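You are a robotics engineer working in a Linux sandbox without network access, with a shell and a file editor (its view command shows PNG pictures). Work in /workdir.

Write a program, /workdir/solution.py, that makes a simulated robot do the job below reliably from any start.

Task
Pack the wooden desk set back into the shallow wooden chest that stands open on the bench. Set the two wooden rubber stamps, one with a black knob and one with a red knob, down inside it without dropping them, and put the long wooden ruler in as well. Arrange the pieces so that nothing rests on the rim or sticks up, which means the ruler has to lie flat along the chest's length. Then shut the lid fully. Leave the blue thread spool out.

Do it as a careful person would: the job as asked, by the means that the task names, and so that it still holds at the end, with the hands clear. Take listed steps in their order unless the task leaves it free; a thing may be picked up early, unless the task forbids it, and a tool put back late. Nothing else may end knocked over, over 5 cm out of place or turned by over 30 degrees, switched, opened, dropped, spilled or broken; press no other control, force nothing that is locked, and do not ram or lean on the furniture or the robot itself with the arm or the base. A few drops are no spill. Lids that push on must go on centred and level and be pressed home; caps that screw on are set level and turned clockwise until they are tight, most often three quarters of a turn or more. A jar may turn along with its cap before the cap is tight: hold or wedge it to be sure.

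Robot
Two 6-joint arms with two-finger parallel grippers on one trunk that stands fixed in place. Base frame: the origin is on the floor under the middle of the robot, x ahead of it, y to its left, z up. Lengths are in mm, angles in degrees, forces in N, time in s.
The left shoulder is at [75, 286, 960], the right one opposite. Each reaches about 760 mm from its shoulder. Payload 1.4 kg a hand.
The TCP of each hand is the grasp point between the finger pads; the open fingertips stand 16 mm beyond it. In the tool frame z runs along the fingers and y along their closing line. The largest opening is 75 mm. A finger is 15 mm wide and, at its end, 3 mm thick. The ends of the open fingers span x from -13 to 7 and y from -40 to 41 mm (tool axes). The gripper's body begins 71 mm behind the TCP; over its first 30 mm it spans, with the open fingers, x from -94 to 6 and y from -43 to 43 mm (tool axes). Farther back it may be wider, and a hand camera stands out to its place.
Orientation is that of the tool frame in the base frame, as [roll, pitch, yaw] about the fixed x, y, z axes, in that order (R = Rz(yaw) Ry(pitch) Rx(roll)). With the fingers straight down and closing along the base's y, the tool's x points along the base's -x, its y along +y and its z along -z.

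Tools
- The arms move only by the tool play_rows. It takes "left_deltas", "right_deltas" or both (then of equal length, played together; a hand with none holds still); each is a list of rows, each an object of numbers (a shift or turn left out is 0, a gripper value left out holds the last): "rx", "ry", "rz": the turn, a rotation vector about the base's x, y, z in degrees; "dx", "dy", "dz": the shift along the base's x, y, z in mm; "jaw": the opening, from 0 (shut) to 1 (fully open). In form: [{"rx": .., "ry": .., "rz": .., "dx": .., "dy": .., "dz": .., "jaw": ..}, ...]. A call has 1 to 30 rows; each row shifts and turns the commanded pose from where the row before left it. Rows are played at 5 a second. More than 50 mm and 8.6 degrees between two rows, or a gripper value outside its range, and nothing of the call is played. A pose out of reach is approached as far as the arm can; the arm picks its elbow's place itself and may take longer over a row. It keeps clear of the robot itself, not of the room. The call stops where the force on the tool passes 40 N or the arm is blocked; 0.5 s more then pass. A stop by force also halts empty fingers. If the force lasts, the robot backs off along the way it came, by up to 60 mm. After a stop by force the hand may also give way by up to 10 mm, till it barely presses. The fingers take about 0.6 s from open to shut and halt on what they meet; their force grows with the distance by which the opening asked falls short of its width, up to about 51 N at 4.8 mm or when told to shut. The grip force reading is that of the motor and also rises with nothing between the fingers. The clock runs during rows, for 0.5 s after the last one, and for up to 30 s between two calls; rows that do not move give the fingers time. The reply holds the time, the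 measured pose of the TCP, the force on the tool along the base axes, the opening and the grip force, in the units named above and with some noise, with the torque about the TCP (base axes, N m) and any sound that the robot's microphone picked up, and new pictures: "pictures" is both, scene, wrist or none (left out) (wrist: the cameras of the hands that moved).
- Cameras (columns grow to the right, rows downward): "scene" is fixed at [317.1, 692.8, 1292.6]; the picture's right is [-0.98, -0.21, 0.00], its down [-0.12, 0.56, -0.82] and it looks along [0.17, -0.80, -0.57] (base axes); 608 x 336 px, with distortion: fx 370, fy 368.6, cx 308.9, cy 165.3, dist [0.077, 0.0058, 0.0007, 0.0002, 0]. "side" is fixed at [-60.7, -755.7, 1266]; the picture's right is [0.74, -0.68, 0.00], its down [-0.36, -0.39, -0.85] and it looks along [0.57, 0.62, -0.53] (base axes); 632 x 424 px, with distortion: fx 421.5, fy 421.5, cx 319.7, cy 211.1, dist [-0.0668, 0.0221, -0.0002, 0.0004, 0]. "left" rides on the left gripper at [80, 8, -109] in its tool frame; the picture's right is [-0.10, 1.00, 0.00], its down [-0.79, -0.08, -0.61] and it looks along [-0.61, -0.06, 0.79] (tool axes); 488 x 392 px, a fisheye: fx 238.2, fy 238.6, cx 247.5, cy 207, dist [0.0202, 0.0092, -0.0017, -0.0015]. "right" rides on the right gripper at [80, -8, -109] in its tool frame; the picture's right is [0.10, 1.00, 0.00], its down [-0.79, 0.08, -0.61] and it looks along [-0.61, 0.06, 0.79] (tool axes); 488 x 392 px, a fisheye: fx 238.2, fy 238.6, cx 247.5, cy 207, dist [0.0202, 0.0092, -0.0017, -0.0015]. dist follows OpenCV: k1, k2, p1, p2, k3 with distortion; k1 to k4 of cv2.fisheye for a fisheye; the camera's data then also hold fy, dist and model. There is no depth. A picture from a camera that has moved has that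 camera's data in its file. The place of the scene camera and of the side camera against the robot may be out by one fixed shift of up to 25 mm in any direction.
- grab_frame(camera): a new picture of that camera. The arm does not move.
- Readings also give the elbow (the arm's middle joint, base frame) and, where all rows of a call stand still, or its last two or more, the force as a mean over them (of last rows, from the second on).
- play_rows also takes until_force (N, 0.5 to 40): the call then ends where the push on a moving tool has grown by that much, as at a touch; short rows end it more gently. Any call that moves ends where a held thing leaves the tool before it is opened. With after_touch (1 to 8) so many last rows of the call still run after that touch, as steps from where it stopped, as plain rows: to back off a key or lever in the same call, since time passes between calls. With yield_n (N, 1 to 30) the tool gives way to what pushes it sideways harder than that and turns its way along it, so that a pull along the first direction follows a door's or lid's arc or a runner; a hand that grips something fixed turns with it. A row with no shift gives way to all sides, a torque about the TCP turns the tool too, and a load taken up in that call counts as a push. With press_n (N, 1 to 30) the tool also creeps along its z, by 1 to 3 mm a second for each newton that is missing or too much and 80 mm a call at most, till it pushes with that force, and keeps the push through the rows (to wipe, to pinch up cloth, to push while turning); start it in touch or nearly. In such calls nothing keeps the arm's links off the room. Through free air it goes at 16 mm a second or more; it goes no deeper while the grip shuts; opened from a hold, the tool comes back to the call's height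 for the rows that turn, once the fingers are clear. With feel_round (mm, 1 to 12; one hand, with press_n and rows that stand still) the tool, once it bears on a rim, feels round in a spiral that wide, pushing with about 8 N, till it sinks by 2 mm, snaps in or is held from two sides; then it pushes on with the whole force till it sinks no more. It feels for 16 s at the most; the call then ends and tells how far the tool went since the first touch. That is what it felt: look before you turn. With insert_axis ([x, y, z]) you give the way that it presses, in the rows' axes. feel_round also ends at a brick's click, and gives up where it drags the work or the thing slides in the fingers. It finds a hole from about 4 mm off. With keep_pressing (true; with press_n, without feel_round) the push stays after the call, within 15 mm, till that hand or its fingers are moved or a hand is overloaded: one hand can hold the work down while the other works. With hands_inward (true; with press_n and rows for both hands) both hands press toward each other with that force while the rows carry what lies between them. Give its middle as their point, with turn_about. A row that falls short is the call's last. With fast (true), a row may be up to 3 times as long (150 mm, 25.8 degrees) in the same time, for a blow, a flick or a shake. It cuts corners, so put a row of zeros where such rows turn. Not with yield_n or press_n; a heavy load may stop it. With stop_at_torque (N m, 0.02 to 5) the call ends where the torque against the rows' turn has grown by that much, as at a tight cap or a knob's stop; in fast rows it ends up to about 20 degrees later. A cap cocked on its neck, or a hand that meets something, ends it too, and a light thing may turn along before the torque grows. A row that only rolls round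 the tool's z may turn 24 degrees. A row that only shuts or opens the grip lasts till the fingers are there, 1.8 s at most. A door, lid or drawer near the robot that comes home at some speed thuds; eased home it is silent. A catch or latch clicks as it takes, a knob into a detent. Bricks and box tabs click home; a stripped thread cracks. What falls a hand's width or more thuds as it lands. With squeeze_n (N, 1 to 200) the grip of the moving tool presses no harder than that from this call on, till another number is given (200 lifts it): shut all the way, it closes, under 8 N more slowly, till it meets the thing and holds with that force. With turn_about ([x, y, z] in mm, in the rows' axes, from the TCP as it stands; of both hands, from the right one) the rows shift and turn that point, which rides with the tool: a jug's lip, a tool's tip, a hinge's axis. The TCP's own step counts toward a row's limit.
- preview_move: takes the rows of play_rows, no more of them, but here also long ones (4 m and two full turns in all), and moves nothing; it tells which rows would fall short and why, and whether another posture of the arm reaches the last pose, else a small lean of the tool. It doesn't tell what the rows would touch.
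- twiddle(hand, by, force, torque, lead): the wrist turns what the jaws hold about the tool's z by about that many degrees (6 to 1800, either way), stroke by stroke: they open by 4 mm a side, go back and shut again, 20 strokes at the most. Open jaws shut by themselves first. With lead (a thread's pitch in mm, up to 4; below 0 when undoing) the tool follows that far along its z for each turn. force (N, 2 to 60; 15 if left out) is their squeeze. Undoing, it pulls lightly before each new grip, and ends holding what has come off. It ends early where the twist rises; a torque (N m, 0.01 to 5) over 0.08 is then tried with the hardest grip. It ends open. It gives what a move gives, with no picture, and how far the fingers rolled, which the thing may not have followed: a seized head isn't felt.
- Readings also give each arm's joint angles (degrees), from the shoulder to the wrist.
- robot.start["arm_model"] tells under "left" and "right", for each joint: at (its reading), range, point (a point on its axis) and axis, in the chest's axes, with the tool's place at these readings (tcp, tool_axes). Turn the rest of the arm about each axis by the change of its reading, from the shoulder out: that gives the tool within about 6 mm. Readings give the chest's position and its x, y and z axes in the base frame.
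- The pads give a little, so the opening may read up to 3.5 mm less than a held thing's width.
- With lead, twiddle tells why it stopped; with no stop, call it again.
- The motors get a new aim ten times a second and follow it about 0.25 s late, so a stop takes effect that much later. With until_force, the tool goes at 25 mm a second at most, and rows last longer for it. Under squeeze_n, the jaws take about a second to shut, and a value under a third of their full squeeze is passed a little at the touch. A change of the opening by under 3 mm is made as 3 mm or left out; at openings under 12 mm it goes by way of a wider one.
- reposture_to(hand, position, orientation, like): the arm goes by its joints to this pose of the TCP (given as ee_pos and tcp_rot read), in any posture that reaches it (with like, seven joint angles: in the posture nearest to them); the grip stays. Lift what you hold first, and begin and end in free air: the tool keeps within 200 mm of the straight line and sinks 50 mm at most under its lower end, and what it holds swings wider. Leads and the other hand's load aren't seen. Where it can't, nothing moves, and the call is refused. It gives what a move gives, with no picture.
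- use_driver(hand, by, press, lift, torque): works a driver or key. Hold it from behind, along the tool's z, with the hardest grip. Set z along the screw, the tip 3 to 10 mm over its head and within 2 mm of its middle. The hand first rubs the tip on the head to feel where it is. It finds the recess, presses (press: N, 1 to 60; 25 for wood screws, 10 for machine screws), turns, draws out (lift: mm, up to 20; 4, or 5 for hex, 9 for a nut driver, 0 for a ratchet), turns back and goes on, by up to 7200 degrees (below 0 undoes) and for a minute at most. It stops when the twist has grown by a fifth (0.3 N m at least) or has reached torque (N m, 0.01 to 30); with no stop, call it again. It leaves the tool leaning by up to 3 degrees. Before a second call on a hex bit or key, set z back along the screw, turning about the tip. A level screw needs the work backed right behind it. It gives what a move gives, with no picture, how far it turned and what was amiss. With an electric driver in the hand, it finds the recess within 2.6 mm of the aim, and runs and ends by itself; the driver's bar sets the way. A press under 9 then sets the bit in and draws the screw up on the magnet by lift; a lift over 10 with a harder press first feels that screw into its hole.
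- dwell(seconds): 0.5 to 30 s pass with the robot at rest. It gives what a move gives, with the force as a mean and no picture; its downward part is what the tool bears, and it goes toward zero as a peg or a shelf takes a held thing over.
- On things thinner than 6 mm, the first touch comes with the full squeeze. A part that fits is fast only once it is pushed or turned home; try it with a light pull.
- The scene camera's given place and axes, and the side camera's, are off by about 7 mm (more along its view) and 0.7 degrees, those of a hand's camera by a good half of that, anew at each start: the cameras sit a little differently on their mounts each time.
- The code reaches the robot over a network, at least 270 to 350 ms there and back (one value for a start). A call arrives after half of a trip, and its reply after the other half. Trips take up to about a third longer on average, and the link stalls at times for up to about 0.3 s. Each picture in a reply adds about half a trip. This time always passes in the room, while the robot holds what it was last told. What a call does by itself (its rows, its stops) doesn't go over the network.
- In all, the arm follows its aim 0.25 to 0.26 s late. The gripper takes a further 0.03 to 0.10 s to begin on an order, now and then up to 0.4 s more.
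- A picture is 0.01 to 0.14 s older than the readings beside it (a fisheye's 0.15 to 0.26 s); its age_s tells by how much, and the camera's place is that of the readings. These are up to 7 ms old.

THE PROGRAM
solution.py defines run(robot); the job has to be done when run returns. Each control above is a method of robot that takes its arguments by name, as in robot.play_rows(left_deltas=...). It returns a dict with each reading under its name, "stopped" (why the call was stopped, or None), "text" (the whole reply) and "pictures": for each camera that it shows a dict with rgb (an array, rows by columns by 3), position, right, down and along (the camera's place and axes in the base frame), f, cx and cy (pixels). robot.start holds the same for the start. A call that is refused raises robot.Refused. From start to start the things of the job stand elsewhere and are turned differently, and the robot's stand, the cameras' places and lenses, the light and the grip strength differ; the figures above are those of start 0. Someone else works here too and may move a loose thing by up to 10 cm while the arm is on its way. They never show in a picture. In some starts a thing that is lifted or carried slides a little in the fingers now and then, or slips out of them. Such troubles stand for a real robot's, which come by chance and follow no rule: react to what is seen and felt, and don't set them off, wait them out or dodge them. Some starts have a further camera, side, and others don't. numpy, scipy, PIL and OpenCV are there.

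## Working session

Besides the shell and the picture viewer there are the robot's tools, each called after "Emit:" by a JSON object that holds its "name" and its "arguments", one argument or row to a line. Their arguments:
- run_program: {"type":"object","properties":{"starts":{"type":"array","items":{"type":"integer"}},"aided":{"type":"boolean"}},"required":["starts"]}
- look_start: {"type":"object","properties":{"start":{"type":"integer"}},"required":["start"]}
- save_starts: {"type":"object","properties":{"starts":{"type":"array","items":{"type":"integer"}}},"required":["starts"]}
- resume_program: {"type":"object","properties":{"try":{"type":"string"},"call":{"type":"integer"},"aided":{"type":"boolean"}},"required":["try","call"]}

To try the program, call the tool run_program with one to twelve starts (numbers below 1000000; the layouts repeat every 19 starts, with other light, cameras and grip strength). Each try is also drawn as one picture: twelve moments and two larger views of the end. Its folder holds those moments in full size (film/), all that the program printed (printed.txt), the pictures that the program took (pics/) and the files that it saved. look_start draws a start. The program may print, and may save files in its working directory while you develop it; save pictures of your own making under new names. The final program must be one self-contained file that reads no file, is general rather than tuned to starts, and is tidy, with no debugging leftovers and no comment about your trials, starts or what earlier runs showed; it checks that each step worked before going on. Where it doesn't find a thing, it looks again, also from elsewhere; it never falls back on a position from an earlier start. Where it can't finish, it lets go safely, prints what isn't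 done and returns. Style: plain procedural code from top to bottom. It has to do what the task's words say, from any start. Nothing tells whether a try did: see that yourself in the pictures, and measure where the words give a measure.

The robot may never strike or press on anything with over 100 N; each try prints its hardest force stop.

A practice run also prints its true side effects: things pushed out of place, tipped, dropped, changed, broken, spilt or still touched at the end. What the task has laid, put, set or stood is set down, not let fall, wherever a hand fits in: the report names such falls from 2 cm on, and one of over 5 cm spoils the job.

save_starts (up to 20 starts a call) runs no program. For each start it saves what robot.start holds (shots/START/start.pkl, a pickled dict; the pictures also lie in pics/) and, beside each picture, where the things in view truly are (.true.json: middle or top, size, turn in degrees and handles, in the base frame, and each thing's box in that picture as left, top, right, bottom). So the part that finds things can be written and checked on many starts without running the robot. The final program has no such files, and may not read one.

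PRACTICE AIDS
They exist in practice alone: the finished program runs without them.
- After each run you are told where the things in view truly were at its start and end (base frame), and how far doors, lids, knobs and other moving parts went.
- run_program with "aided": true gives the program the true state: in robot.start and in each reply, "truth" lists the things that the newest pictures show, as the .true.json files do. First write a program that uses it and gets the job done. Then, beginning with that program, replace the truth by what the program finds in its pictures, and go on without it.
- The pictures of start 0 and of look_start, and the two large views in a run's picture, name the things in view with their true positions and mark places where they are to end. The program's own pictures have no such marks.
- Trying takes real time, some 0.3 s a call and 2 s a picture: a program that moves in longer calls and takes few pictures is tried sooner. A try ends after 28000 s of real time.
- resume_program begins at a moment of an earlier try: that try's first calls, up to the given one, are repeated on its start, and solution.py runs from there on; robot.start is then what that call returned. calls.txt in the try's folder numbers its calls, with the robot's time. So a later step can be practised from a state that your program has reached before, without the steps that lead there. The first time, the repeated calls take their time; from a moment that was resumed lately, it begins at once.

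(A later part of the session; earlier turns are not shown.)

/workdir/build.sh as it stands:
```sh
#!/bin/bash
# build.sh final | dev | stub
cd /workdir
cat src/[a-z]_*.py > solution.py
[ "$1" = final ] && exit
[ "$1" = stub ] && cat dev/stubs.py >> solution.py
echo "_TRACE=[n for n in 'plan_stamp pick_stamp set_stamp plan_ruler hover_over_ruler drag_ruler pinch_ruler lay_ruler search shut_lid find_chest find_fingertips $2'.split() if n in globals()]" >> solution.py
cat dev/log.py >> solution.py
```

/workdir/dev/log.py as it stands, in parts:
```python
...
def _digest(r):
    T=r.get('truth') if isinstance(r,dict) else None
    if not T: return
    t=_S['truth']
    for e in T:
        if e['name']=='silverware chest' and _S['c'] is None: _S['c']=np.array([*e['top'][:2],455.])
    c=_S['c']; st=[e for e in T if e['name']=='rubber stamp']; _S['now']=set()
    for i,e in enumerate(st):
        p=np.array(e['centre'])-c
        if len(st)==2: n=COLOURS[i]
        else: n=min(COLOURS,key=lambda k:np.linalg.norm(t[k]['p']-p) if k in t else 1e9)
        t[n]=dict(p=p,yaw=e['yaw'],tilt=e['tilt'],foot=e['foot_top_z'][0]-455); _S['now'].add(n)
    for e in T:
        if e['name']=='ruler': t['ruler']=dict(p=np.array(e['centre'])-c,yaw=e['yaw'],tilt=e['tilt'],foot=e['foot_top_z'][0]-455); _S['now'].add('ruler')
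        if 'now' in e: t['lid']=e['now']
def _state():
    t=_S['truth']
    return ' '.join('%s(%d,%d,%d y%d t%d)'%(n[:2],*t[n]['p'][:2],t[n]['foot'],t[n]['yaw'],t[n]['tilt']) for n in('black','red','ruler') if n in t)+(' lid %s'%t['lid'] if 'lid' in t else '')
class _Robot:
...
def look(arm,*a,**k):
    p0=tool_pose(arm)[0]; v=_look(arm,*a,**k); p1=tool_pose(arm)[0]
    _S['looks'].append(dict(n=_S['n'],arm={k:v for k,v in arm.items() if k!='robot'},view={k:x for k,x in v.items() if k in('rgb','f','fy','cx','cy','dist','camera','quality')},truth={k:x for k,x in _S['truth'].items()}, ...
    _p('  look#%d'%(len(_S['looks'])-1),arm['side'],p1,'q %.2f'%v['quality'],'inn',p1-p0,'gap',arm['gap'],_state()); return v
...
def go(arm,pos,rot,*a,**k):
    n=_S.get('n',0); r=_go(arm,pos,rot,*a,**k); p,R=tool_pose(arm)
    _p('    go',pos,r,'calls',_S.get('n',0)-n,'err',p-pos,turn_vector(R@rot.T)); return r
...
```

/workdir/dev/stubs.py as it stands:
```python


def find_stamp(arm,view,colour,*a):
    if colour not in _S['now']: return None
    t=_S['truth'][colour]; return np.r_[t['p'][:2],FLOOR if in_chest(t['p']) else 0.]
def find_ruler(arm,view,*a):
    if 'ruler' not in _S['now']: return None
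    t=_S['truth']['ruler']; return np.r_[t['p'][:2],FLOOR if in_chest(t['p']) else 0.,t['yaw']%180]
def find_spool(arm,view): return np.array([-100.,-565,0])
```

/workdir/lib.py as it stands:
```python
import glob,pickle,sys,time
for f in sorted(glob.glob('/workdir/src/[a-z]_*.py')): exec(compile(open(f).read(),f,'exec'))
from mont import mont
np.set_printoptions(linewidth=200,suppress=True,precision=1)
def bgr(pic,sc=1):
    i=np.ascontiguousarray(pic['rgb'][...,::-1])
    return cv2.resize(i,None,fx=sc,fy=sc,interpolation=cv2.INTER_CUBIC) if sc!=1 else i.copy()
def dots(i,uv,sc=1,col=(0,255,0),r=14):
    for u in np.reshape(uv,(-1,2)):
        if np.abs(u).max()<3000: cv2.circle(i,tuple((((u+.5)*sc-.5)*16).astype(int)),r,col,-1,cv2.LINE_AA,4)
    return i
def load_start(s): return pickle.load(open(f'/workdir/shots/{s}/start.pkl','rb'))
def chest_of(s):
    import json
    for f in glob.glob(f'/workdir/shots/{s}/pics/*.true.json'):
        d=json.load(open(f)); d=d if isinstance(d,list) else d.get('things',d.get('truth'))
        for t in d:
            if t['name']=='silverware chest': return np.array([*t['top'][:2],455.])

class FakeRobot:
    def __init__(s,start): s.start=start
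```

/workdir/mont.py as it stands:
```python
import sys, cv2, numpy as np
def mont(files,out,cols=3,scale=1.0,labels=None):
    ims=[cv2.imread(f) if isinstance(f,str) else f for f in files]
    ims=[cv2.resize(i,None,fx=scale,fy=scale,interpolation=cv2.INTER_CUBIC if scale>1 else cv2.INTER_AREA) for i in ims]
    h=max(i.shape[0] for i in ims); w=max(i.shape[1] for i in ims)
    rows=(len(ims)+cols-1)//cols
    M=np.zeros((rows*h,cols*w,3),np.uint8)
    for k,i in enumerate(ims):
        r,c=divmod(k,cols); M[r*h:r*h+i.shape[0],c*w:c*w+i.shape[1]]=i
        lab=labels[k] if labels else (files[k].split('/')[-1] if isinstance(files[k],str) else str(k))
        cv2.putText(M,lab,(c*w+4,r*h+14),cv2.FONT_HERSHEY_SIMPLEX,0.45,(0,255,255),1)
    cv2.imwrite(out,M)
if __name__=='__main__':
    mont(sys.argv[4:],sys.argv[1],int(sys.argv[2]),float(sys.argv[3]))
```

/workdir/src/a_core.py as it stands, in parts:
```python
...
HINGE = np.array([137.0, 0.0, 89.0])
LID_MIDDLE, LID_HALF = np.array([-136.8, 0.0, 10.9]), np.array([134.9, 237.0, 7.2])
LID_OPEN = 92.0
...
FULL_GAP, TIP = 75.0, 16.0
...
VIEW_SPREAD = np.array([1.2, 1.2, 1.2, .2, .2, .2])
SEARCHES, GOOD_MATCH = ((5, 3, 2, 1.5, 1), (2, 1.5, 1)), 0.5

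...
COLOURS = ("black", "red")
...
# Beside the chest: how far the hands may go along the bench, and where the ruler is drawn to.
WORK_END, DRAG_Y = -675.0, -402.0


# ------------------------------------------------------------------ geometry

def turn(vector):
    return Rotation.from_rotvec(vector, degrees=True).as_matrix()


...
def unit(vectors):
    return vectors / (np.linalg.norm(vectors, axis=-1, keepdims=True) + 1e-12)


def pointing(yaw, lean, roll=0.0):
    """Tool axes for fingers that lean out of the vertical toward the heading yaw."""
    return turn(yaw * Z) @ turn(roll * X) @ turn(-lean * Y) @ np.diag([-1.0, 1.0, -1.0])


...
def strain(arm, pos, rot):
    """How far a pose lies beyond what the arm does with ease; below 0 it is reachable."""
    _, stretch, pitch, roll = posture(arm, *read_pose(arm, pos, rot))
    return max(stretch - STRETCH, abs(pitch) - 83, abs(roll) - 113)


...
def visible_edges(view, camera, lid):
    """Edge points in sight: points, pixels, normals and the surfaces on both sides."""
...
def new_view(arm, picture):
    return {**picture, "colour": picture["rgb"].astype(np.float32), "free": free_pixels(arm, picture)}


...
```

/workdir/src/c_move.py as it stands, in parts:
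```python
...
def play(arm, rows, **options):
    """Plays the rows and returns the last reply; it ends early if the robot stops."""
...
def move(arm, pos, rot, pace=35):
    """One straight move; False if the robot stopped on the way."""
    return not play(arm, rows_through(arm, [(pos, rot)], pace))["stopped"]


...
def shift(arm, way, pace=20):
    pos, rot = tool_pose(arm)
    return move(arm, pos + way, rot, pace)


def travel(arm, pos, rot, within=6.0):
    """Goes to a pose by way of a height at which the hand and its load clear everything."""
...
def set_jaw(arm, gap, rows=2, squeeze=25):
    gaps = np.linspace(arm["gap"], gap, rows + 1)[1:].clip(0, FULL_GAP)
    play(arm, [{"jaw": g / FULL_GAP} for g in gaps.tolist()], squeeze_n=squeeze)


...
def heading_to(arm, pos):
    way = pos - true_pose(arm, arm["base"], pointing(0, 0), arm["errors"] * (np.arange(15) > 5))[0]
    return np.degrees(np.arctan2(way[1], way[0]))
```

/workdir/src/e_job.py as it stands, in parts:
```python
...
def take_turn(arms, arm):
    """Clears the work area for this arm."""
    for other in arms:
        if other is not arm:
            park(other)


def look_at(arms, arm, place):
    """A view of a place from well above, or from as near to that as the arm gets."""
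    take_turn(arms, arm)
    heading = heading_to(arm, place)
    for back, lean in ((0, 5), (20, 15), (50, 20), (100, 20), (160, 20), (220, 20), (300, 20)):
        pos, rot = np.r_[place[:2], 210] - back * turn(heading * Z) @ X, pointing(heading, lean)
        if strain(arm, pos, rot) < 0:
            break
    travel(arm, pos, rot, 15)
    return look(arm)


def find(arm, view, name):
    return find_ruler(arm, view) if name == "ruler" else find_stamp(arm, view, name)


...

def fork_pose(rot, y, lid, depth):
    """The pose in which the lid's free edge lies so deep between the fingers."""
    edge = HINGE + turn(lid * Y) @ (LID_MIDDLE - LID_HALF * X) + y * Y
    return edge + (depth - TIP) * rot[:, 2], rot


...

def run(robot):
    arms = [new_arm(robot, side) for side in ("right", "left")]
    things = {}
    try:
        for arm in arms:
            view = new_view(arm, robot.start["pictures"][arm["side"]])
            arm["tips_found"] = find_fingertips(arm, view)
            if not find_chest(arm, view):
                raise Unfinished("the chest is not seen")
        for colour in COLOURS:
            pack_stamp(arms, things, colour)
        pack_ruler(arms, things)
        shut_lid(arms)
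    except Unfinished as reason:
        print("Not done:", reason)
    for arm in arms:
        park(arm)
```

```bash
cd /workdir; head -60 runs/008_start1/trace.txt | cut -c1-200; echo; cat runs/008_start4/trace.txt | cut -c1-200
```

```text
[0 0] find_fingertips right  -> True at [ 301.4 -142.   978.8] gap 75.0
[0 0] find_chest right  -> True at [-239.3 -337.9  532.5] gap 75.0
[0 0] find_fingertips left  -> True at [304.4 135.2 978.4] gap 75.0
[0 0] find_chest left  -> True at [-241.1  -33.   525.8] gap 75.0
[2 3.7]     go [-258.   158.9  527.8] True calls 1 err [ 1.1  1.3 -1.2] [0.3 0.5 0.1]
[3 6.7]     go [ -60. -400.  210.] True calls 1 err [1.5 1.2 5. ] [-0.2 -0.4 -0.4]
[3 6.7]     go [ -60. -400.  210.] True calls 0 err [1.5 1.2 5. ] [-0.2 -0.4 -0.4]
[4 7.7]   look#0 right [ -54.9 -390.4  208.5] q 0.73 inn [ 3.5  8.4 -6.4] gap 75.0 bl(-100,-325,0 y-90 t0) re(-100,-445,0 y-90 t0) ru(0,-425,0 y-90 t0) lid 92.0
[4 7.7] search  black -> None 
[4 7.7] plan_stamp  black -> (right,R,[ -50.  -140.    13.5],R) 
[6 11.9]     go [-100. -325.  175.] True calls 1 err [-7.3 -5.  -8. ] [-0.5  1.6 -0.4]
[8 13.9]     go [-100. -325.  150.] True calls 2 err [-1.6 -0.5 -1.6] [ 0.1 -0.2 -0.1]
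[9 14.9]   look#1 right [-101.8 -328.8  148.7] q 0.67 inn [-0.2 -3.3  0.3] gap 56.1 bl(-100,-325,0 y-90 t0) re(-100,-445,0 y-90 t0) ru(0,-425,0 y-90 t0) lid 92.0
[10 16.3]     go [-100.  -325.   148.7] True calls 1 err [1.7 1.7 0.1] [0.1 0.  0.4]
[12 18.9]     go [-100. -325.   95.] True calls 2 err [ 0.9 -0.4  0. ] [-0.2 -0.3 -0. ]
[13 19.9]   look#2 right [ -99.1 -325.5   94.8] q 0.64 inn [-0.  -0.1 -0.2] gap 56.1 bl(-100,-325,0 y-90 t0) re(-100,-445,0 y-90 t0) ru(0,-425,0 y-90 t0) lid 92.0
[13 19.9]     go [-100.  -325.    94.8] True calls 0 err [ 0.9 -0.5  0. ] [-0.3 -0.2 -0. ]
[14 21.7]     go [-100. -325.   60.] True calls 1 err [1.2 0.4 0.7] [-0.3 -0.2  0.1]
[15 22.7]   look#3 right [ -98.4 -324.6   60.5] q 0.66 inn [ 0.4 -0.  -0.3] gap 56.1 bl(-100,-325,0 y-90 t0) re(-100,-445,0 y-90 t0) ru(0,-425,0 y-90 t0) lid 92.0
[17 26.4] pick_stamp right  black R -> True at [ -98.4 -324.5   60. ] gap 27.5
[19 30.5]     go [ -50. -140.  175.] True calls 1 err [ 5.   0.1 10.2] [ 0.3 -0.7 -0.5]
[20 32.4]     go [ -50.  -140.   103.5] True calls 1 err [-0.5  0.  -0.7] [-0.   0.3 -0.1]
[21 33.5]   look#4 right [ -48.9 -141.1  101.9] q 0.64 inn [ 1.6 -1.1 -0.9] gap 27.5 bl(-52,-144,41 y-74 t1) re(-100,-445,0 y-90 t0) ru(0,-425,0 y-90 t0) lid 92.0
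[22 35.0]     go [ -50.  -140.    85.5] True calls 1 err [-0.6 -1.  -1.3] [-0.   0.3  0.1]
[23 36.4] set_stamp right [-100. -325.    0.] [ -50.  -140.    13.5] R -> None at [ -50.2 -140.3   73. ] gap 27.5
[26 41.6]   look#5 right [ -55.2 -143.8  161.5] q 0.64 inn [-1.4 -0.6 -1.1] gap 56.5 bl(-53,-143,12 y-74 t0) re(-100,-445,0 y-90 t0) ru(0,-425,0 y-90 t0) lid 92.0
[26 41.6] plan_stamp  black -> (left,R,[55.  70.  13.5],R) 
[28 47.0]     go [-257.3 -514.9  528.9] True calls 1 err [0.5 4.3 1.8] [ 0.3  0.3 -0.2]
[30 52.5]     go [ -53. -143.  175.] True calls 1 err [0.4 0.9 4.8] [-0.7 -0.4  0.4]
[31 53.8]     go [ -53.  -143.   163.5] True calls 1 err [1.1 0.  0.4] [-0.1 -0.   0.1]
[32 54.8]   look#6 left [ -52.2 -143.1  163.6] q 0.49 inn [-0.3 -0.1 -0.3] gap 56.1 bl(-53,-143,12 y-74 t0) re(-100,-445,0 y-90 t0) ru(0,-425,0 y-90 t0) lid 92.0
[32 54.8]     go [ -53.  -143.   163.6] True calls 0 err [ 0.8 -0.1  0. ] [-0.1  0.1  0.1]
[33 56.7]     go [ -53.  -143.   108.5] True calls 1 err [-0.1 -1.3  0.2] [-0.   0.3  0. ]
[34 57.7]   look#7 left [ -64.2 -126.   116.9] q 0.52 inn [-11.   18.3   8.2] gap 56.1 bl(-53,-143,12 y-74 t0) re(-100,-445,0 y-90 t0) ru(0,-425,0 y-90 t0) lid 92.0
[36 60.3]     go [ -53.  -143.   116.9] True calls 2 err [-0.6  0.4 -0.7] [ 0.3 -0.  -0.5]
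[37 61.7]     go [ -53.  -143.    73.5] True calls 1 err [ 0.1 -1.8 -0.1] [-0.4  0.1  0. ]
[38 62.7]   look#8 left [ -52.9 -145.1   73.6] q 0.31 inn [ 0.  -0.3  0.2] gap 56.1 bl(-53,-143,12 y-74 t0) re(-100,-445,0 y-90 t0) ru(0,-425,0 y-90 t0) lid 92.0
[40 67.2] pick_stamp left  black R -> False at [ -52.9 -146.2   74.1] gap 0.0
[43 72.1]   look#9 left [ -58.8 -141.3  163. ] q 0.47 inn [-0.1  0.  -0.1] gap 55.9 bl(-51,-142,12 y-68 t0) re(-100,-445,0 y-90 t0) ru(0,-425,0 y-90 t0) lid 92.0
[43 72.1] plan_stamp  black -> (left,R,[55.  70.  13.5],R) 
[46 76.7]     go [ -51. -142.  175.] True calls 1 err [-4.3  2.  -3.1] [ 0.3  0.9 -0. ]
[48 78.7]     go [ -51.  -142.   163.5] True calls 2 err [ 1.3 -0.7  0.8] [-0.  -0.5  0.3]
[49 79.7]   look#10 left [ -49.4 -142.7  164.6] q 0.49 inn [ 0.3 -0.   0.3] gap 55.9 bl(-51,-142,12 y-68 t0) re(-100,-445,0 y-90 t0) ru(0,-425,0 y-90 t0) lid 92.0
[49 79.7]     go [ -51.  -142.   164.6] True calls 0 err [ 1.6 -0.7  0. ] [-0.  -0.5  0.3]
[50 81.6]     go [ -51.  -142.   108.5] True calls 1 err [-1.6  0.8  0. ] [ 0.3  0.1 -0. ]
[51 82.7]   look#11 left [ -52.6 -141.3  108.6] q 0.47 inn [ 0.  -0.1  0.1] gap 55.9 bl(-51,-142,12 y-68 t0) re(-100,-445,0 y-90 t0) ru(0,-425,0 y-90 t0) lid 92.0
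[51 82.7]     go [ -51.  -142.   108.6] True calls 0 err [-1.6  0.7  0. ] [ 0.3  0.1 -0. ]
[57 89.8]     go [ -51.  -142.    73.5] True calls 6 err [-1.8  0.9 -1.6] [ 0.   0.4 -0. ]
[58 90.8]   look#12 left [ -52.9 -141.    71.8] q 0.21 inn [-0.1  0.1 -0.1] gap 55.9 bl(-51,-142,12 y-68 t0) re(-100,-445,0 y-90 t0) ru(0,-425,0 y-90 t0) lid 92.0
[60 95.3] pick_stamp left  black R -> False at [ -50.3 -141.6   73.1] gap 0.0
[63 100.8]   look#13 left [ -53.7 -139.4  168.4] q 0.50 inn [-0.   0.1 -0. ] gap 56.1 bl(-52,-143,12 y-73 t0) re(-100,-445,0 y-90 t0) ru(0,-425,0 y-90 t0) lid 92.0
[63 100.8] plan_stamp  black -> (left,R,[55.  70.  13.5],R) 
[64 102.8]     go [ -52. -143.  175.] True calls 0 err [-1.7  3.6 -6.5] [0.3 0.5 0.1]
[67 106.1]     go [ -52.  -143.   163.5] True calls 3 err [ 2.1 -1.6  1.7] [-0.2 -0.3 -0.1]
[68 107.1]   look#14 left [ -50.1 -144.5  165.1] q 0.50 inn [-0.2  0.1 -0.1] gap 56.1 bl(-52,-143,12 y-73 t0) re(-100,-445,0 y-90 t0) ru(0,-425,0 y-90 t0) lid 92.0
[68 107.1]     go [ -52.  -143.   165.1] True calls 0 err [ 1.9 -1.5  0. ] [-0.2 -0.3 -0.1]
[70 110.0]     go [ -52.  -143.   108.5] True calls 2 err [-0.5 -0.2 -1. ] [0.  0.  0.2]
[71 111.1]   look#15 left [ -52.6 -143.3  107.4] q 0.43 inn [-0.1 -0.1 -0.1] gap 56.1 bl(-52,-143,12 y-73 t0) re(-100,-445,0 y-90 t0) ru(0,-425,0 y-90 t0) lid 92.0
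[71 111.1]     go [ -52.  -143.   107.4] True calls 0 err [-0.6 -0.3  0. ] [0.  0.  0.2]
[72 112.8]     go [ -52.  -143.    73.5] True calls 1 err [ 0.6 -0.2  1.2] [-0.1 -0.1  0. ]

[0 0] find_fingertips right  -> True at [ 317.  -231.2  977.4] gap 75.0
[0 0] find_chest right  -> True at [-120.1 -311.3  537.7] gap 75.0
[0 0] find_fingertips left  -> True at [263.   70.8 978.5] gap 75.0
[0 0] find_chest left  -> True at [-183.1  -15.2  525.4] gap 75.0
[2 3.8]     go [-165.9  248.4  526.3] True calls 1 err [-1.3  0.2 -0.7] [0.4 0.  0.1]
[3 6.6]     go [ -60. -400.  210.] True calls 1 err [-0.2  2.2  3.4] [ 0.1 -0.1  0. ]
[3 6.6]     go [ -60. -400.  210.] True calls 0 err [-0.2  2.2  3.4] [ 0.1 -0.1  0. ]
[4 7.6]   look#0 right [ -57.8 -399.4  202. ] q 0.82 inn [  2.4  -1.6 -11.3] gap 75.0 bl(-100,-325,0 y-90 t0) re(-100,-445,0 y-90 t0) ru(0,-425,0 y-90 t0) lid 92.0
[4 7.6] search  black -> None 
[4 7.6] plan_stamp  black -> (right,R,[ 55.  -70.   13.5],R) 
[6 12.1]     go [-100. -325.  175.] True calls 1 err [ 0.6 -3.5 -1.8] [-0.1  0.2  0.2]
[7 13.5]     go [-100. -325.  150.] True calls 1 err [0.9 0.2 1.5] [-0.2 -0.3 -0.1]
[8 14.4]   look#1 right [-101. -324.  149.] q 0.76 inn [-1.9  0.7 -2.5] gap 56.0 bl(-100,-325,0 y-90 t0) re(-100,-445,0 y-90 t0) ru(0,-425,0 y-90 t0) lid 92.0
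[8 14.4]     go [-100. -325.  149.] True calls 0 err [-1.  1.  0.] [ 0.3 -0.5 -0.1]
[10 17.3]     go [-100. -325.   95.] True calls 2 err [ 0.3  0.5 -0.9] [ 0.2  0.1 -0.2]
[11 18.3]   look#2 right [ -99.2 -324.    93.4] q 0.77 inn [ 0.6  0.5 -0.7] gap 56.0 bl(-100,-325,0 y-90 t0) re(-100,-445,0 y-90 t0) ru(0,-425,0 y-90 t0) lid 92.0
[11 18.3]     go [-100.  -325.    93.4] True calls 0 err [0.8 1.  0. ] [ 0.2 -0.  -0.3]
[13 21.0]     go [-100. -325.   60.] True calls 2 err [1.5 0.6 0.2] [-0.1 -0.4  0. ]
[14 22.0]   look#3 right [ -98.  -324.1   59.9] q 0.77 inn [ 0.6  0.2 -0.3] gap 56.0 bl(-100,-325,0 y-90 t0) re(-100,-445,0 y-90 t0) ru(0,-425,0 y-90 t0) lid 92.0
[16 26.1] pick_stamp right  black R -> True at [ -98.3 -324.5   59. ] gap 27.2
[18 30.7]     go [ 55. -70. 175.] True calls 1 err [ 2.8 -1.2  7.3] [ 0.3 -0.3 -0.7]
[19 32.3]     go [ 55.  -70.  102.5] True calls 1 err [-1.9 -1.1 -0.4] [-0.5  0.4  0.2]
[20 33.3]   look#4 right [ 53.5 -72.9  98.2] q 0.74 inn [ 0.5 -1.8 -4. ] gap 27.2 bl(46,-78,38 y-66 t2) re(-100,-445,0 y-90 t0) ru(0,-425,0 y-90 t0) lid 92.0
[21 34.8]     go [ 55.  -70.   84.5] True calls 1 err [ 1.1  1.1 -1.2] [-0.1  0.   0.3]
[22 36.1] set_stamp right [-100. -325.    0.] [ 55.  -70.   13.5] R -> None at [ 57.5 -67.6  74.2] gap 27.2
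[25 41.1]   look#5 right [ 54.9 -69.6 162.9] q 0.75 inn [-0.8 -0.  -1.6] gap 56.2 bl(50,-74,12 y-66 t0) re(-100,-445,0 y-90 t0) ru(0,-425,0 y-90 t0) lid 92.0
[25 41.1] plan_stamp  red -> (right,R,[  55.  -160.    13.5],R) 
[28 47.1]     go [-100. -445.  175.] True calls 1 err [ 1.2  2.  11. ] [-0.2 -0.9  0.1]
[29 48.3]     go [-100. -445.  150.] True calls 1 err [0.2 0.1 0. ] [ 0.2  0.4 -0.1]
[30 49.3]   look#6 right [ -99.7 -444.7  150.3] q 0.71 inn [0.1 0.2 0.2] gap 56.2 bl(50,-74,12 y-66 t0) re(-100,-445,0 y-90 t0) ru(0,-425,0 y-90 t0) lid 92.0
[30 49.3]     go [-100.  -445.   150.3] True calls 0 err [0.3 0.3 0. ] [ 0.2  0.5 -0.1]
[31 51.2]     go [-100. -445.   95.] True calls 1 err [0.2 0.5 0.2] [ 0.1 -0.   0. ]
[32 52.2]   look#7 right [ -99.7 -444.4   95.4] q 0.65 inn [0.1 0.  0.2] gap 56.2 bl(50,-74,12 y-66 t0) re(-100,-445,0 y-90 t0) ru(0,-425,0 y-90 t0) lid 92.0
[32 52.2]     go [-100.  -445.    95.4] True calls 0 err [0.3 0.6 0. ] [ 0.1 -0.   0. ]
[33 53.9]     go [-100. -445.   60.] True calls 1 err [ 0.3 -0.  -1.1] [-0.1  0.1  0.1]
[34 54.9]   look#8 right [ -99.6 -445.1   59. ] q 0.62 inn [ 0.1 -0.   0.1] gap 56.2 bl(50,-74,12 y-66 t0) re(-100,-445,0 y-90 t0) ru(0,-425,0 y-90 t0) lid 92.0
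[36 58.9] pick_stamp right  red R -> True at [ -98.8 -445.4   58.3] gap 27.2
[38 64.1]     go [  55. -160.  175.] True calls 1 err [ 4.  -3.1  6.3] [-0.1 -0.4 -0.7]
[39 65.7]     go [  55.  -160.   101.8] True calls 1 err [-2.6 -2.2 -1.5] [-0.3  0.6  0.1]
[40 66.7]   look#9 right [  53.6 -160.9  100.5] q 0.61 inn [1.1 1.2 0.2] gap 27.2 bl(50,-74,12 y-66 t0) re(49,-167,44 y-7 t2) ru(0,-425,0 y-90 t0) lid 92.0
[41 68.1]     go [  55.  -160.    83.8] True calls 1 err [-0.5  1.9 -0.6] [-0.1  0.2  0.4]
[42 69.5] set_stamp right [-100. -445.    0.] [  55.  -160.    13.5] R -> None at [  55.6 -157.7   72.9] gap 27.2
[45 74.9]   look#10 right [  54.7 -158.5  164.5] q 0.70 inn [-0.1 -0.3  0. ] gap 56.2 bl(50,-74,12 y-66 t0) re(53,-164,12 y-6 t0) ru(0,-425,0 y-90 t0) lid 92.0
[47 79.4]     go [ -60. -400.  210.] True calls 1 err [1.7 2.5 3.1] [ 0.1 -0.1  0.5]
[47 79.4]     go [ -60. -400.  210.] True calls 0 err [1.7 2.5 3.1] [ 0.1 -0.1  0.5]
[48 80.4]   look#11 right [ -59.  -397.4  213.4] q 0.75 inn [-0.8  0.1  0.2] gap 56.2 bl(50,-74,12 y-66 t0) re(53,-164,12 y-6 t0) ru(0,-425,0 y-90 t0) lid 92.0
[48 80.4] search  ruler -> None 
[48 80.4] plan_ruler right  -> ([   0. -425.    0.   90.],40,5,0) at [ -59.  -397.4  213.4] gap 56.2
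[50 86.1]     go [  -0.  -466.4  175. ] True calls 1 err [ 3.8 -0.6  8.1] [ 0.4 -0.7 -0.3]
[51 87.9]     go [  -0.  -466.4   85.9] True calls 1 err [-2.  -0.3 -0.8] [ 0.4  0.4 -0.3]
[52 88.8]   look#12 right [  -2.  -466.6   85.2] q 0.00 inn [0.  0.1 0.1] gap 53.2 bl(50,-74,12 y-66 t0) re(53,-164,12 y-6 t0) ru(0,-425,0 y-90 t0) lid 92.0
[53 90.6]     go [  -0.  -466.4   29.9] True calls 1 err [ 1.5  0.  -0.5] [ 0.1  0.1 -0.1]
[54 91.6]   look#13 right [   1.5 -466.4   29.5] q 0.00 inn [-0.   0.   0.1] gap 53.2 bl(50,-74,12 y-66 t0) re(53,-164,12 y-6 t0) ru(0,-425,0 y-90 t0) lid 92.0
[54 91.6] hover_over_ruler right   -> True at [   1.5 -466.4   29.5] gap 53.2
[57 96.8] pinch_ruler right  40 5 -> True at [  10.8 -468.9   15.6] gap 33.0
[60 104.0]     go [-58.  -71.6 175. ] True calls 1 err [1.5 3.1 6.9] [ 0.6 -0.3  0.5]
[61 105.1]     go [-58.  -71.6 142.4] True calls 1 err [-1.  -1.2  0.2] [-0.6  0.1  0.1]
[62 106.1]   look#14 right [-59.5 -72.8 142.8] q 0.70 inn [-0.4 -0.   0.2] gap 33.0 bl(50,-74,12 y-66 t0) re(53,-164,12 y-6 t0) ru(-64,-34,123 y-89 t1) lid 92.0
[63 108.0]     go [-58.  -71.6  92.4] True calls 1 err [-0.7 -1.5 -0.8] [-0.1 -0.  -0.3]
[65 111.0]     go [-58.  -96.6  46.4] True calls 2 err [ 0.9 -0.1 -1. ] [ 0.   0.1 -0.2]
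[66 112.0]   look#15 right [-57.  -96.7  45.7] q 0.63 inn [ 0.1 -0.1  0.3] gap 33.0 bl(50,-74,12 y-66 t0) re(53,-164,12 y-6 t0) ru(-61,-57,28 y-89 t0) lid 92.0
[68 115.2] lay_ruler right 40 5 0 -> None at [-57.3 -96.5  32.2] gap 44.0
[70 118.8]   look#16 right [ -60.7 -101.1  165.2] q 0.73 inn [-0.5 -0.2 -0. ] gap 44.0 bl(50,-74,12 y-66 t0) re(53,-164,12 y-6 t0) ru(-62,-58,12 y-89 t0) lid 92.0
[73 124.2]     go [ 92.5 -95.1 414.6] True calls 1 err [-0.4  1.4 -4.4] [-0.4  1.2  0.4]
[73 124.2]     go [ 92.5 -95.1 414.6] True calls 0 err [-0.4  1.4 -4.4] [-0.4  1.2  0.4]
[74 125.2]   look#17 right [ 92.1 -92.7 410.5] q 0.71 inn [0.  1.  0.2] gap 56.0 bl(50,-74,12 y-66 t0) re(53,-164,12 y-6 t0) ru(-62,-58,12 y-89 t0) lid -0.0
[77 129.3]     go [ 134.  -104.6  379.8] True calls 3 err [ 0.9  1.4 -0.7] [0.1 0.2 0.1]
[78 130.3]   look#18 right [ 134.7 -103.3  378.8] q 0.70 inn [-0.1 -0.1 -0.3] gap 56.0 bl(50,-74,12 y-66 t0) re(53,-164,12 y-6 t0) ru(-62,-58,12 y-89 t0) lid -0.0
[84 138.4] STOP stopped in row 1 (right hand): the held thing left the tool; the commanded pose is now the measured one
[84 138.4]     go [ 166.4 -112.1  352.6] False calls 6 err [-0.8 -6.6 -7.2] [-1.1  1.2 -0.2]
[86 142.2] STOP stopped in row 4 (right hand): the held thing left the tool; the commanded pose is now the measured one
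[96 162.9]   look#19 right [-106.3 -112.1  171.3] q 0.11 inn [ 0.   0.  -0.1] gap 39.8 bl(60,-76,12 y-64 t0) re(65,-166,12 y-5 t0) ru(-53,-64,12 y-87 t0) lid 89.0
[96 162.9] shut_lid -> None 
[98 168.1]     go [-156.5 -417.1  523.1] True calls 1 err [-5.   0.3 -4.7] [-0.3  0.1  0.7]
[98 168.1] END bl(60,-76,12 y-64 t0) re(65,-166,12 y-5 t0) ru(-53,-64,12 y-87 t0) lid 89.0
```

View /workdir/runs/008_start4/film.png

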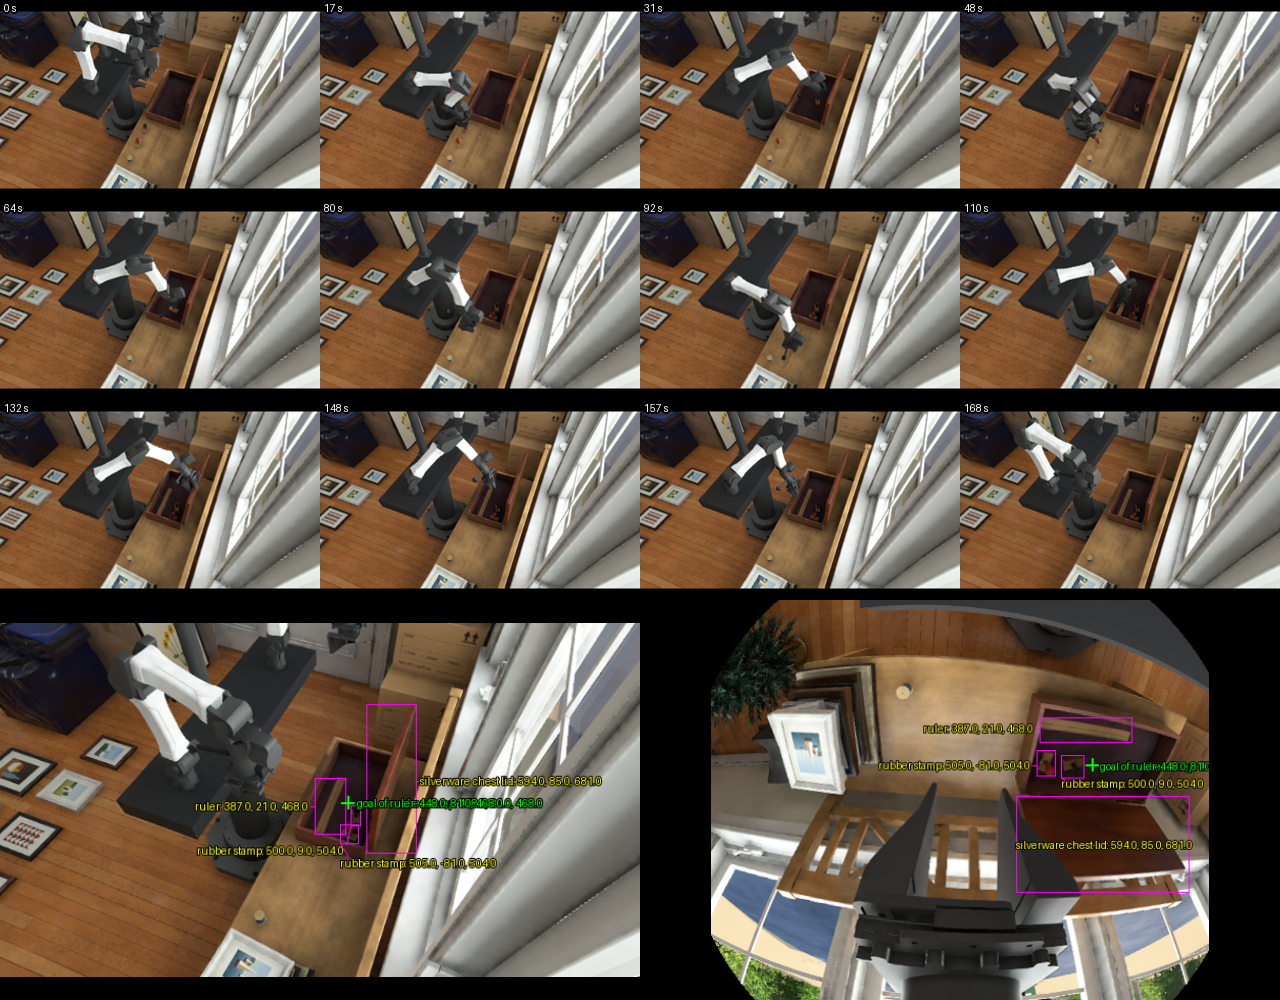

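```bash
cd /workdir && cat >> lib.py <<'EOF'
def load_run(n):
    d=glob.glob(f'/workdir/runs/{n}*')[0] if not n.startswith('/') else n
    return pickle.load(open(d+'/log.pkl','rb'))
def view_of(l):
    v=new_view(l['arm'],l['view']); return v
def overlay(l,sc=1,lid=92,cam=None):
    v=view_of(l); i=bgr(v,sc); i=(255*(i/255)**0.7).astype(np.uint8)
    dots(i,visible_edges(v,cam or v['camera'],lid)[1],sc,r=10); return i
EOF
cat > ov.py <<'EOF'
from lib import *
L=load_run(sys.argv[1])['looks']; idx=[int(a) for a in sys.argv[4:]] or range(len(L))
mont([overlay(L[i],float(sys.argv[3])) for i in idx],'v/m.png',int(sys.argv[2]),labels=['%d q%.2f'%(i,L[i]['view']['quality']) for i in idx])
EOF
python3 ov.py 008_start1 3 1.1 4 5 6 7 8 9
```

```text
(no output)
```

View /workdir/v/m.png

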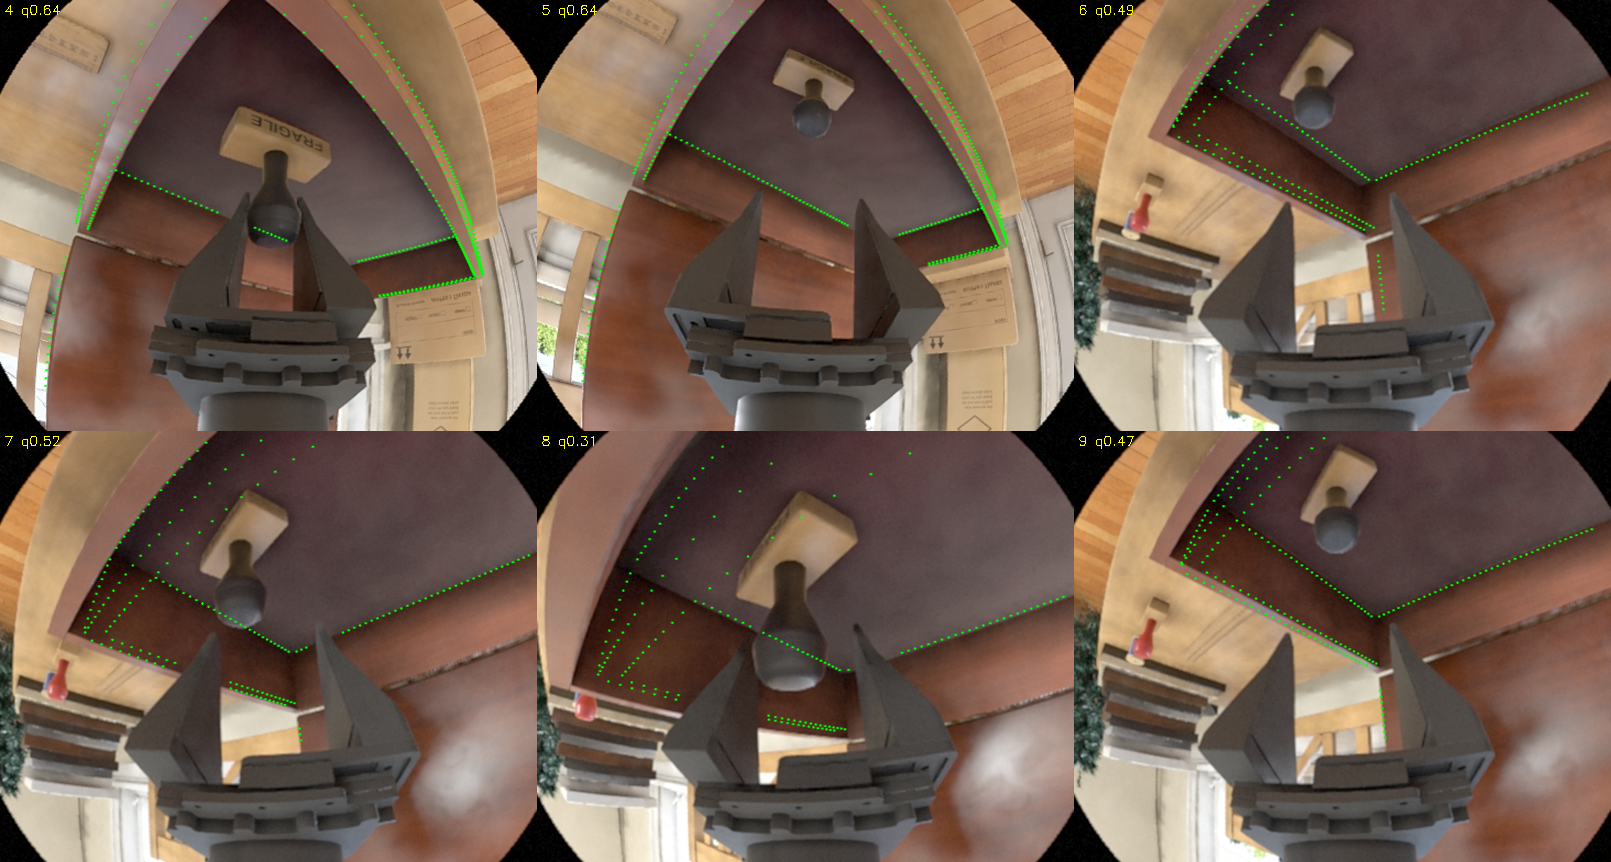

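```bash
cd /workdir && python3 - <<'EOF'
s=open('/workdir/src/e_job.py').read()
a=s.index('def look_at('); b=s.index('def find(arm')
s=s[:a]+'''def look_at(arms, arm, place, height=210, swing=0, lean=5):
    """A view of a place from well above, or from as near to that as the arm gets."""
    take_turn(arms, arm)
    heading = heading_to(arm, place)
    for back in range(0, 400, 20):
        pos = np.r_[place[:2], height] - back * turn(heading * Z) @ X
        rot = pointing(heading + swing, max(lean, min(back / 2, 20)))
        if strain(arm, pos, rot) < 0:
            break
    travel(arm, pos, rot, 15)
    return look(arm)


def get_bearings(arms, arm):
    """Learns the arm's errors from views of the whole chest, with the wrist turned between them."""
    side = np.sign(arm["base"][1])
    for x, y, height, swing, lean in ((-60, 120, 330, 0, 5), (-60, 200, 250, -50, 15), (-50, 150, 220, 0, 25)):
        look_at(arms, arm, np.array([x, y * side, 0]), height, swing * side, lean)


'''+s[b:]
a=s.index('def fork_pose('); b=s.index('def run(robot)')
s=s[:a]+'''def fork(rot, y, lid):
    """The place and opening at which the lid's free edge lies loosely between the fingers."""
    inward, _, outward = turn(lid * Y).T
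    along = unit(rot[:, 2] * [1, 0, 1])
    side, across = np.sign(along @ outward), np.cross(along, Y)
    gap = (2 * LID_HALF[2] + SLACK + BITE * abs(along @ outward)) / (along @ inward)
    corner = HINGE + turn(lid * Y) @ (LID_MIDDLE + LID_HALF * [-1, 0, side]) + y * Y
    return corner + BITE * along - side * (gap - SLACK) / 2 * across - TIP * rot[:, 2], gap


def plan_fork(arms):
    """The arm, tool axes and place along the lid that reach best through its whole swing."""
    plans = []
    for arm, lean, tilt, y in itertools.product(arms, (40, 45), (-10, -20), (110, 145, 180)):
        side = np.sign(arm["base"][1])
        rot = turn(-lean * Y) @ pointing(-90 * side, tilt)
        worst = max(strain(arm, fork(rot, y * side, lid)[0], rot) for lid in (LID_OPEN, 60, 30, 15, 0))
        plans.append((max(worst, -10) - lean / 5, arm, rot, y * side))
    return min(plans, key=lambda plan: plan[0])[1:]


def shut_lid(arms):
    arm, rot, y = plan_fork(arms)
    take_turn(arms, arm)
    set_jaw(arm, FULL_GAP)
    pos = fork(rot, y, LID_OPEN)[0] - 4 * X
    travel(arm, pos + [-60, 0, 70], rot)
    look(arm)
    go(arm, pos + 55 * Z, rot, 3, 15)
    look(arm)
    go(arm, pos, rot, 4, 10)
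    for lid in (88, 82, 76, 70, 62, 54, 46, 38, 30, 22, 15, 9, 5):
        pos, gap = fork(rot, y, lid)
        if gap > arm["gap"]:
            set_jaw(arm, gap, 1)
        move(arm, pos, rot, 10)
        set_jaw(arm, gap, 1)
        look(arm, lid)
    shift(arm, -32 * X, 3)
    look(arm, 0)
    shift(arm, [-10, 0, 80])
    look(arm, 0)


'''+s[b:]
s=s.replace('''        for colour in COLOURS:
            pack_stamp''','''        for arm in arms[::-1]:
            get_bearings(arms, arm)
        for colour in COLOURS:
            pack_stamp''')
open('/workdir/src/e_job.py','w').write(s)
s=open('/workdir/src/a_core.py').read()
s=s.replace("SEARCHES, GOOD_MATCH = ((5, 3, 2, 1.5, 1), (2, 1.5, 1)), 0.5","SEARCHES, GOOD_MATCH = ((8, 5, 3, 2, 1.5, 1), (4, 3, 2, 1.5, 1), (2, 1.5, 1)), 0.5")
s=s.replace('''WORK_END, DRAG_Y = -675.0, -402.0
''','''WORK_END, DRAG_Y = -675.0, -402.0

# How deep the lid's edge lies between the fingers, and with how much play.
BITE, SLACK = 22.0, 11.0
''')
open('/workdir/src/a_core.py','w').write(s)
s=open('/workdir/dev/log.py').read()
s=s.replace("if 'now' in e: t['lid']=e['now']","if e['name']=='silverware chest lid': t['lid']=e['now']\n        if e['name']=='silverware chest': t['chest']=(np.array(e['top'][:2])-c[:2],e['yaw'])")
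s=s.replace("if 'lid' in t else '')","if 'lid' in t else '')+(' CHEST %s %s'%t['chest'] if 'chest' in t and (np.abs(t['chest'][0]).max()>0 or t['chest'][1]!=-90) else '')")
open('/workdir/dev/log.py','w').write(s)
EOF
./build.sh stub; python3 -c "import solution"
```

```text
(no output)
```

Emit:
{"name": "run_program", "arguments": {
  "starts": [1,4],
  "aided": true
}}

```text
start 1: the program crashed; ended at 7 s after 3 calls; force stops 0; side effects: none; picture: runs/009_start1/film.png
truly, at the start (base frame, mm): rubber stamp middle [440.0, -140.0, 492.0], turned -90.0 degrees; silverware chest top [540.0, 185.0, 468.0], turned -90.0 degrees; rubber stamp middle [440.0, -260.0, 492.0], turned -90.0 degrees; ruler middle [540.0, -240.0, 456.0], turned -90.0 degrees; silverware chest lid middle [693.0, 185.0, 681.0], turned to 92.0 degrees (shut 0.0, open 92.0)
truly, at the end (base frame, mm): rubber stamp middle [440.0, -140.0, 492.0], turned -90.0 degrees; silverware chest top [540.0, 185.0, 468.0], turned -90.0 degrees; rubber stamp middle [440.0, -260.0, 492.0], turned -90.0 degrees; ruler middle [540.0, -240.0, 456.0], turned -90.0 degrees; silverware chest lid middle [693.0, 185.0, 681.0], turned to 92.0 degrees (shut 0.0, open 92.0); silverware chest middle [540.0, 185.0, 499.0], turned -90.0 degrees
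truly, parts that move: silverware chest lid turns from 0 (shut) to 92 (open) degrees: 92 at the start, 92 to 92 on the way, 92 at the end
t 3.7 calls 2 looks 0 []
Traceback (most recent call last):
  File "solution.py", line 926, in run
    try: _run(_Robot(robot))
         ~~~~^^^^^^^^^^^^^^^
  File "solution.py", line 845, in run
    get_bearings(arms, arm)
    ~~~~~~~~~~~~^^^^^^^^^^^
  File "solution.py", line 571, in get_bearings
    look_at(arms, arm, np.array([x, y * side, 0]), height, swing * side, lean)
    ~~~~~~~^^^^^^^^^^^^^^^^^^^^^^^^^^^^^^^^^^^^^^^^^^^^^^^^^^^^^^^^^^^^^^^^^^^
  File "solution.py", line 563, in look_at
    travel(arm, pos, rot, 15)
    ~~~~~~^^^^^^^^^^^^^^^^^^^
  File "solution.py", line 477, in travel
    return go(arm, over, rot, 15) and go(arm, pos, rot, within, 20)
           ~~^^^^^^^^^^^^^^^^^^^^
  File "solution.py", line 921, in go
    n=_S.get('n',0); r=_go(arm,pos,rot,*a,**k); p,R=tool_pose(arm)
                       ~~~^^^^^^^^^^^^^^^^^^^^
  File "solution.py", line 461, in go
    if not move(arm, pos, rot, pace) or miss(arm, pos, rot) > 35:
           ~~~~^^^^^^^^^^^^^^^^^^^^^
  File "solution.py", line 447, in move
    return not play(arm, rows_through(arm, [(pos, rot)], pace))["stopped"]
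               ~~~~^^^^^^^^^^^^^^^^^^^^^^^^^^^^^^^^^^^^^^^^^^^^
  File "solution.py", line 426, in play
    reply = arm["robot"].play_rows(**{arm["side"] + "_deltas": rows[first:first + 30]}, **options)
  File "solution.py", line 893, in f
    r=getattr(s.r,name)(**k); s.n+=1; _digest(r); _S['t']=r.get('t',_S.get('t')); _S['n']=s.n
                                      ~~~~~~~^^^
  File "solution.py", line 885, in _digest
    if e['name']=='silverware chest': t['chest']=(np.array(e['top'][:2])-c[:2],e['yaw'])
                                                           ~^^^^^^^
KeyError: 'top'

start 4: the program crashed; ended at 6 s after 3 calls; force stops 0; side effects: none; picture: runs/009_start4/film.png
truly, at the start (base frame, mm): rubber stamp middle [340.0, -240.0, 492.0], turned -90.0 degrees; silverware chest top [440.0, 85.0, 468.0], turned -90.0 degrees; rubber stamp middle [340.0, -360.0, 492.0], turned -90.0 degrees; ruler middle [440.0, -340.0, 456.0], turned -90.0 degrees; silverware chest lid middle [593.0, 85.0, 681.0], turned to 92.0 degrees (shut 0.0, open 92.0)
truly, at the end (base frame, mm): rubber stamp middle [340.0, -240.0, 492.0], turned -90.0 degrees; silverware chest top [440.0, 85.0, 468.0], turned -90.0 degrees; rubber stamp middle [340.0, -360.0, 492.0], turned -90.0 degrees; ruler middle [440.0, -340.0, 456.0], turned -90.0 degrees; silverware chest lid middle [593.0, 85.0, 681.0], turned to 92.0 degrees (shut 0.0, open 92.0); silverware chest middle [440.0, 85.0, 499.0], turned -90.0 degrees
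truly, parts that move: silverware chest lid turns from 0 (shut) to 92 (open) degrees: 92 at the start, 92 to 92 on the way, 92 at the end
t 3.2 calls 2 looks 0 []
Traceback (most recent call last):
  File "solution.py", line 926, in run
    try: _run(_Robot(robot))
         ~~~~^^^^^^^^^^^^^^^
  File "solution.py", line 845, in run
    get_bearings(arms, arm)
    ~~~~~~~~~~~~^^^^^^^^^^^
  File "solution.py", line 571, in get_bearings
    look_at(arms, arm, np.array([x, y * side, 0]), height, swing * side, lean)
    ~~~~~~~^^^^^^^^^^^^^^^^^^^^^^^^^^^^^^^^^^^^^^^^^^^^^^^^^^^^^^^^^^^^^^^^^^^
  File "solution.py", line 563, in look_at
    travel(arm, pos, rot, 15)
    ~~~~~~^^^^^^^^^^^^^^^^^^^
  File "solution.py", line 477, in travel
    return go(arm, over, rot, 15) and go(arm, pos, rot, within, 20)
           ~~^^^^^^^^^^^^^^^^^^^^
  File "solution.py", line 921, in go
    n=_S.get('n',0); r=_go(arm,pos,rot,*a,**k); p,R=tool_pose(arm)
                       ~~~^^^^^^^^^^^^^^^^^^^^
  File "solution.py", line 461, in go
    if not move(arm, pos, rot, pace) or miss(arm, pos, rot) > 35:
           ~~~~^^^^^^^^^^^^^^^^^^^^^
  File "solution.py", line 447, in move
    return not play(arm, rows_through(arm, [(pos, rot)], pace))["stopped"]
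               ~~~~^^^^^^^^^^^^^^^^^^^^^^^^^^^^^^^^^^^^^^^^^^^^
  File "solution.py", line 426, in play
    reply = arm["robot"].play_rows(**{arm["side"] + "_deltas": rows[first:first + 30]}, **options)
  File "solution.py", line 893, in f
    r=getattr(s.r,name)(**k); s.n+=1; _digest(r); _S['t']=r.get('t',_S.get('t')); _S['n']=s.n
                                      ~~~~~~~^^^
  File "solution.py", line 885, in _digest
    if e['name']=='silverware chest': t['chest']=(np.array(e['top'][:2])-c[:2],e['yaw'])
                                                           ~^^^^^^^
KeyError: 'top'
```

```bash
cd /workdir && sed -i "s/if e\['name'\]=='silverware chest': t\['chest'\]/if e['name']=='silverware chest' and 'top' in e: t['chest']/; s/if e\['name'\]=='silverware chest' and _S\['c'\] is None/if e['name']=='silverware chest' and 'top' in e and _S['c'] is None/" dev/log.py && ./build.sh stub && python3 -c "import solution"
```

```text
(no output)
```

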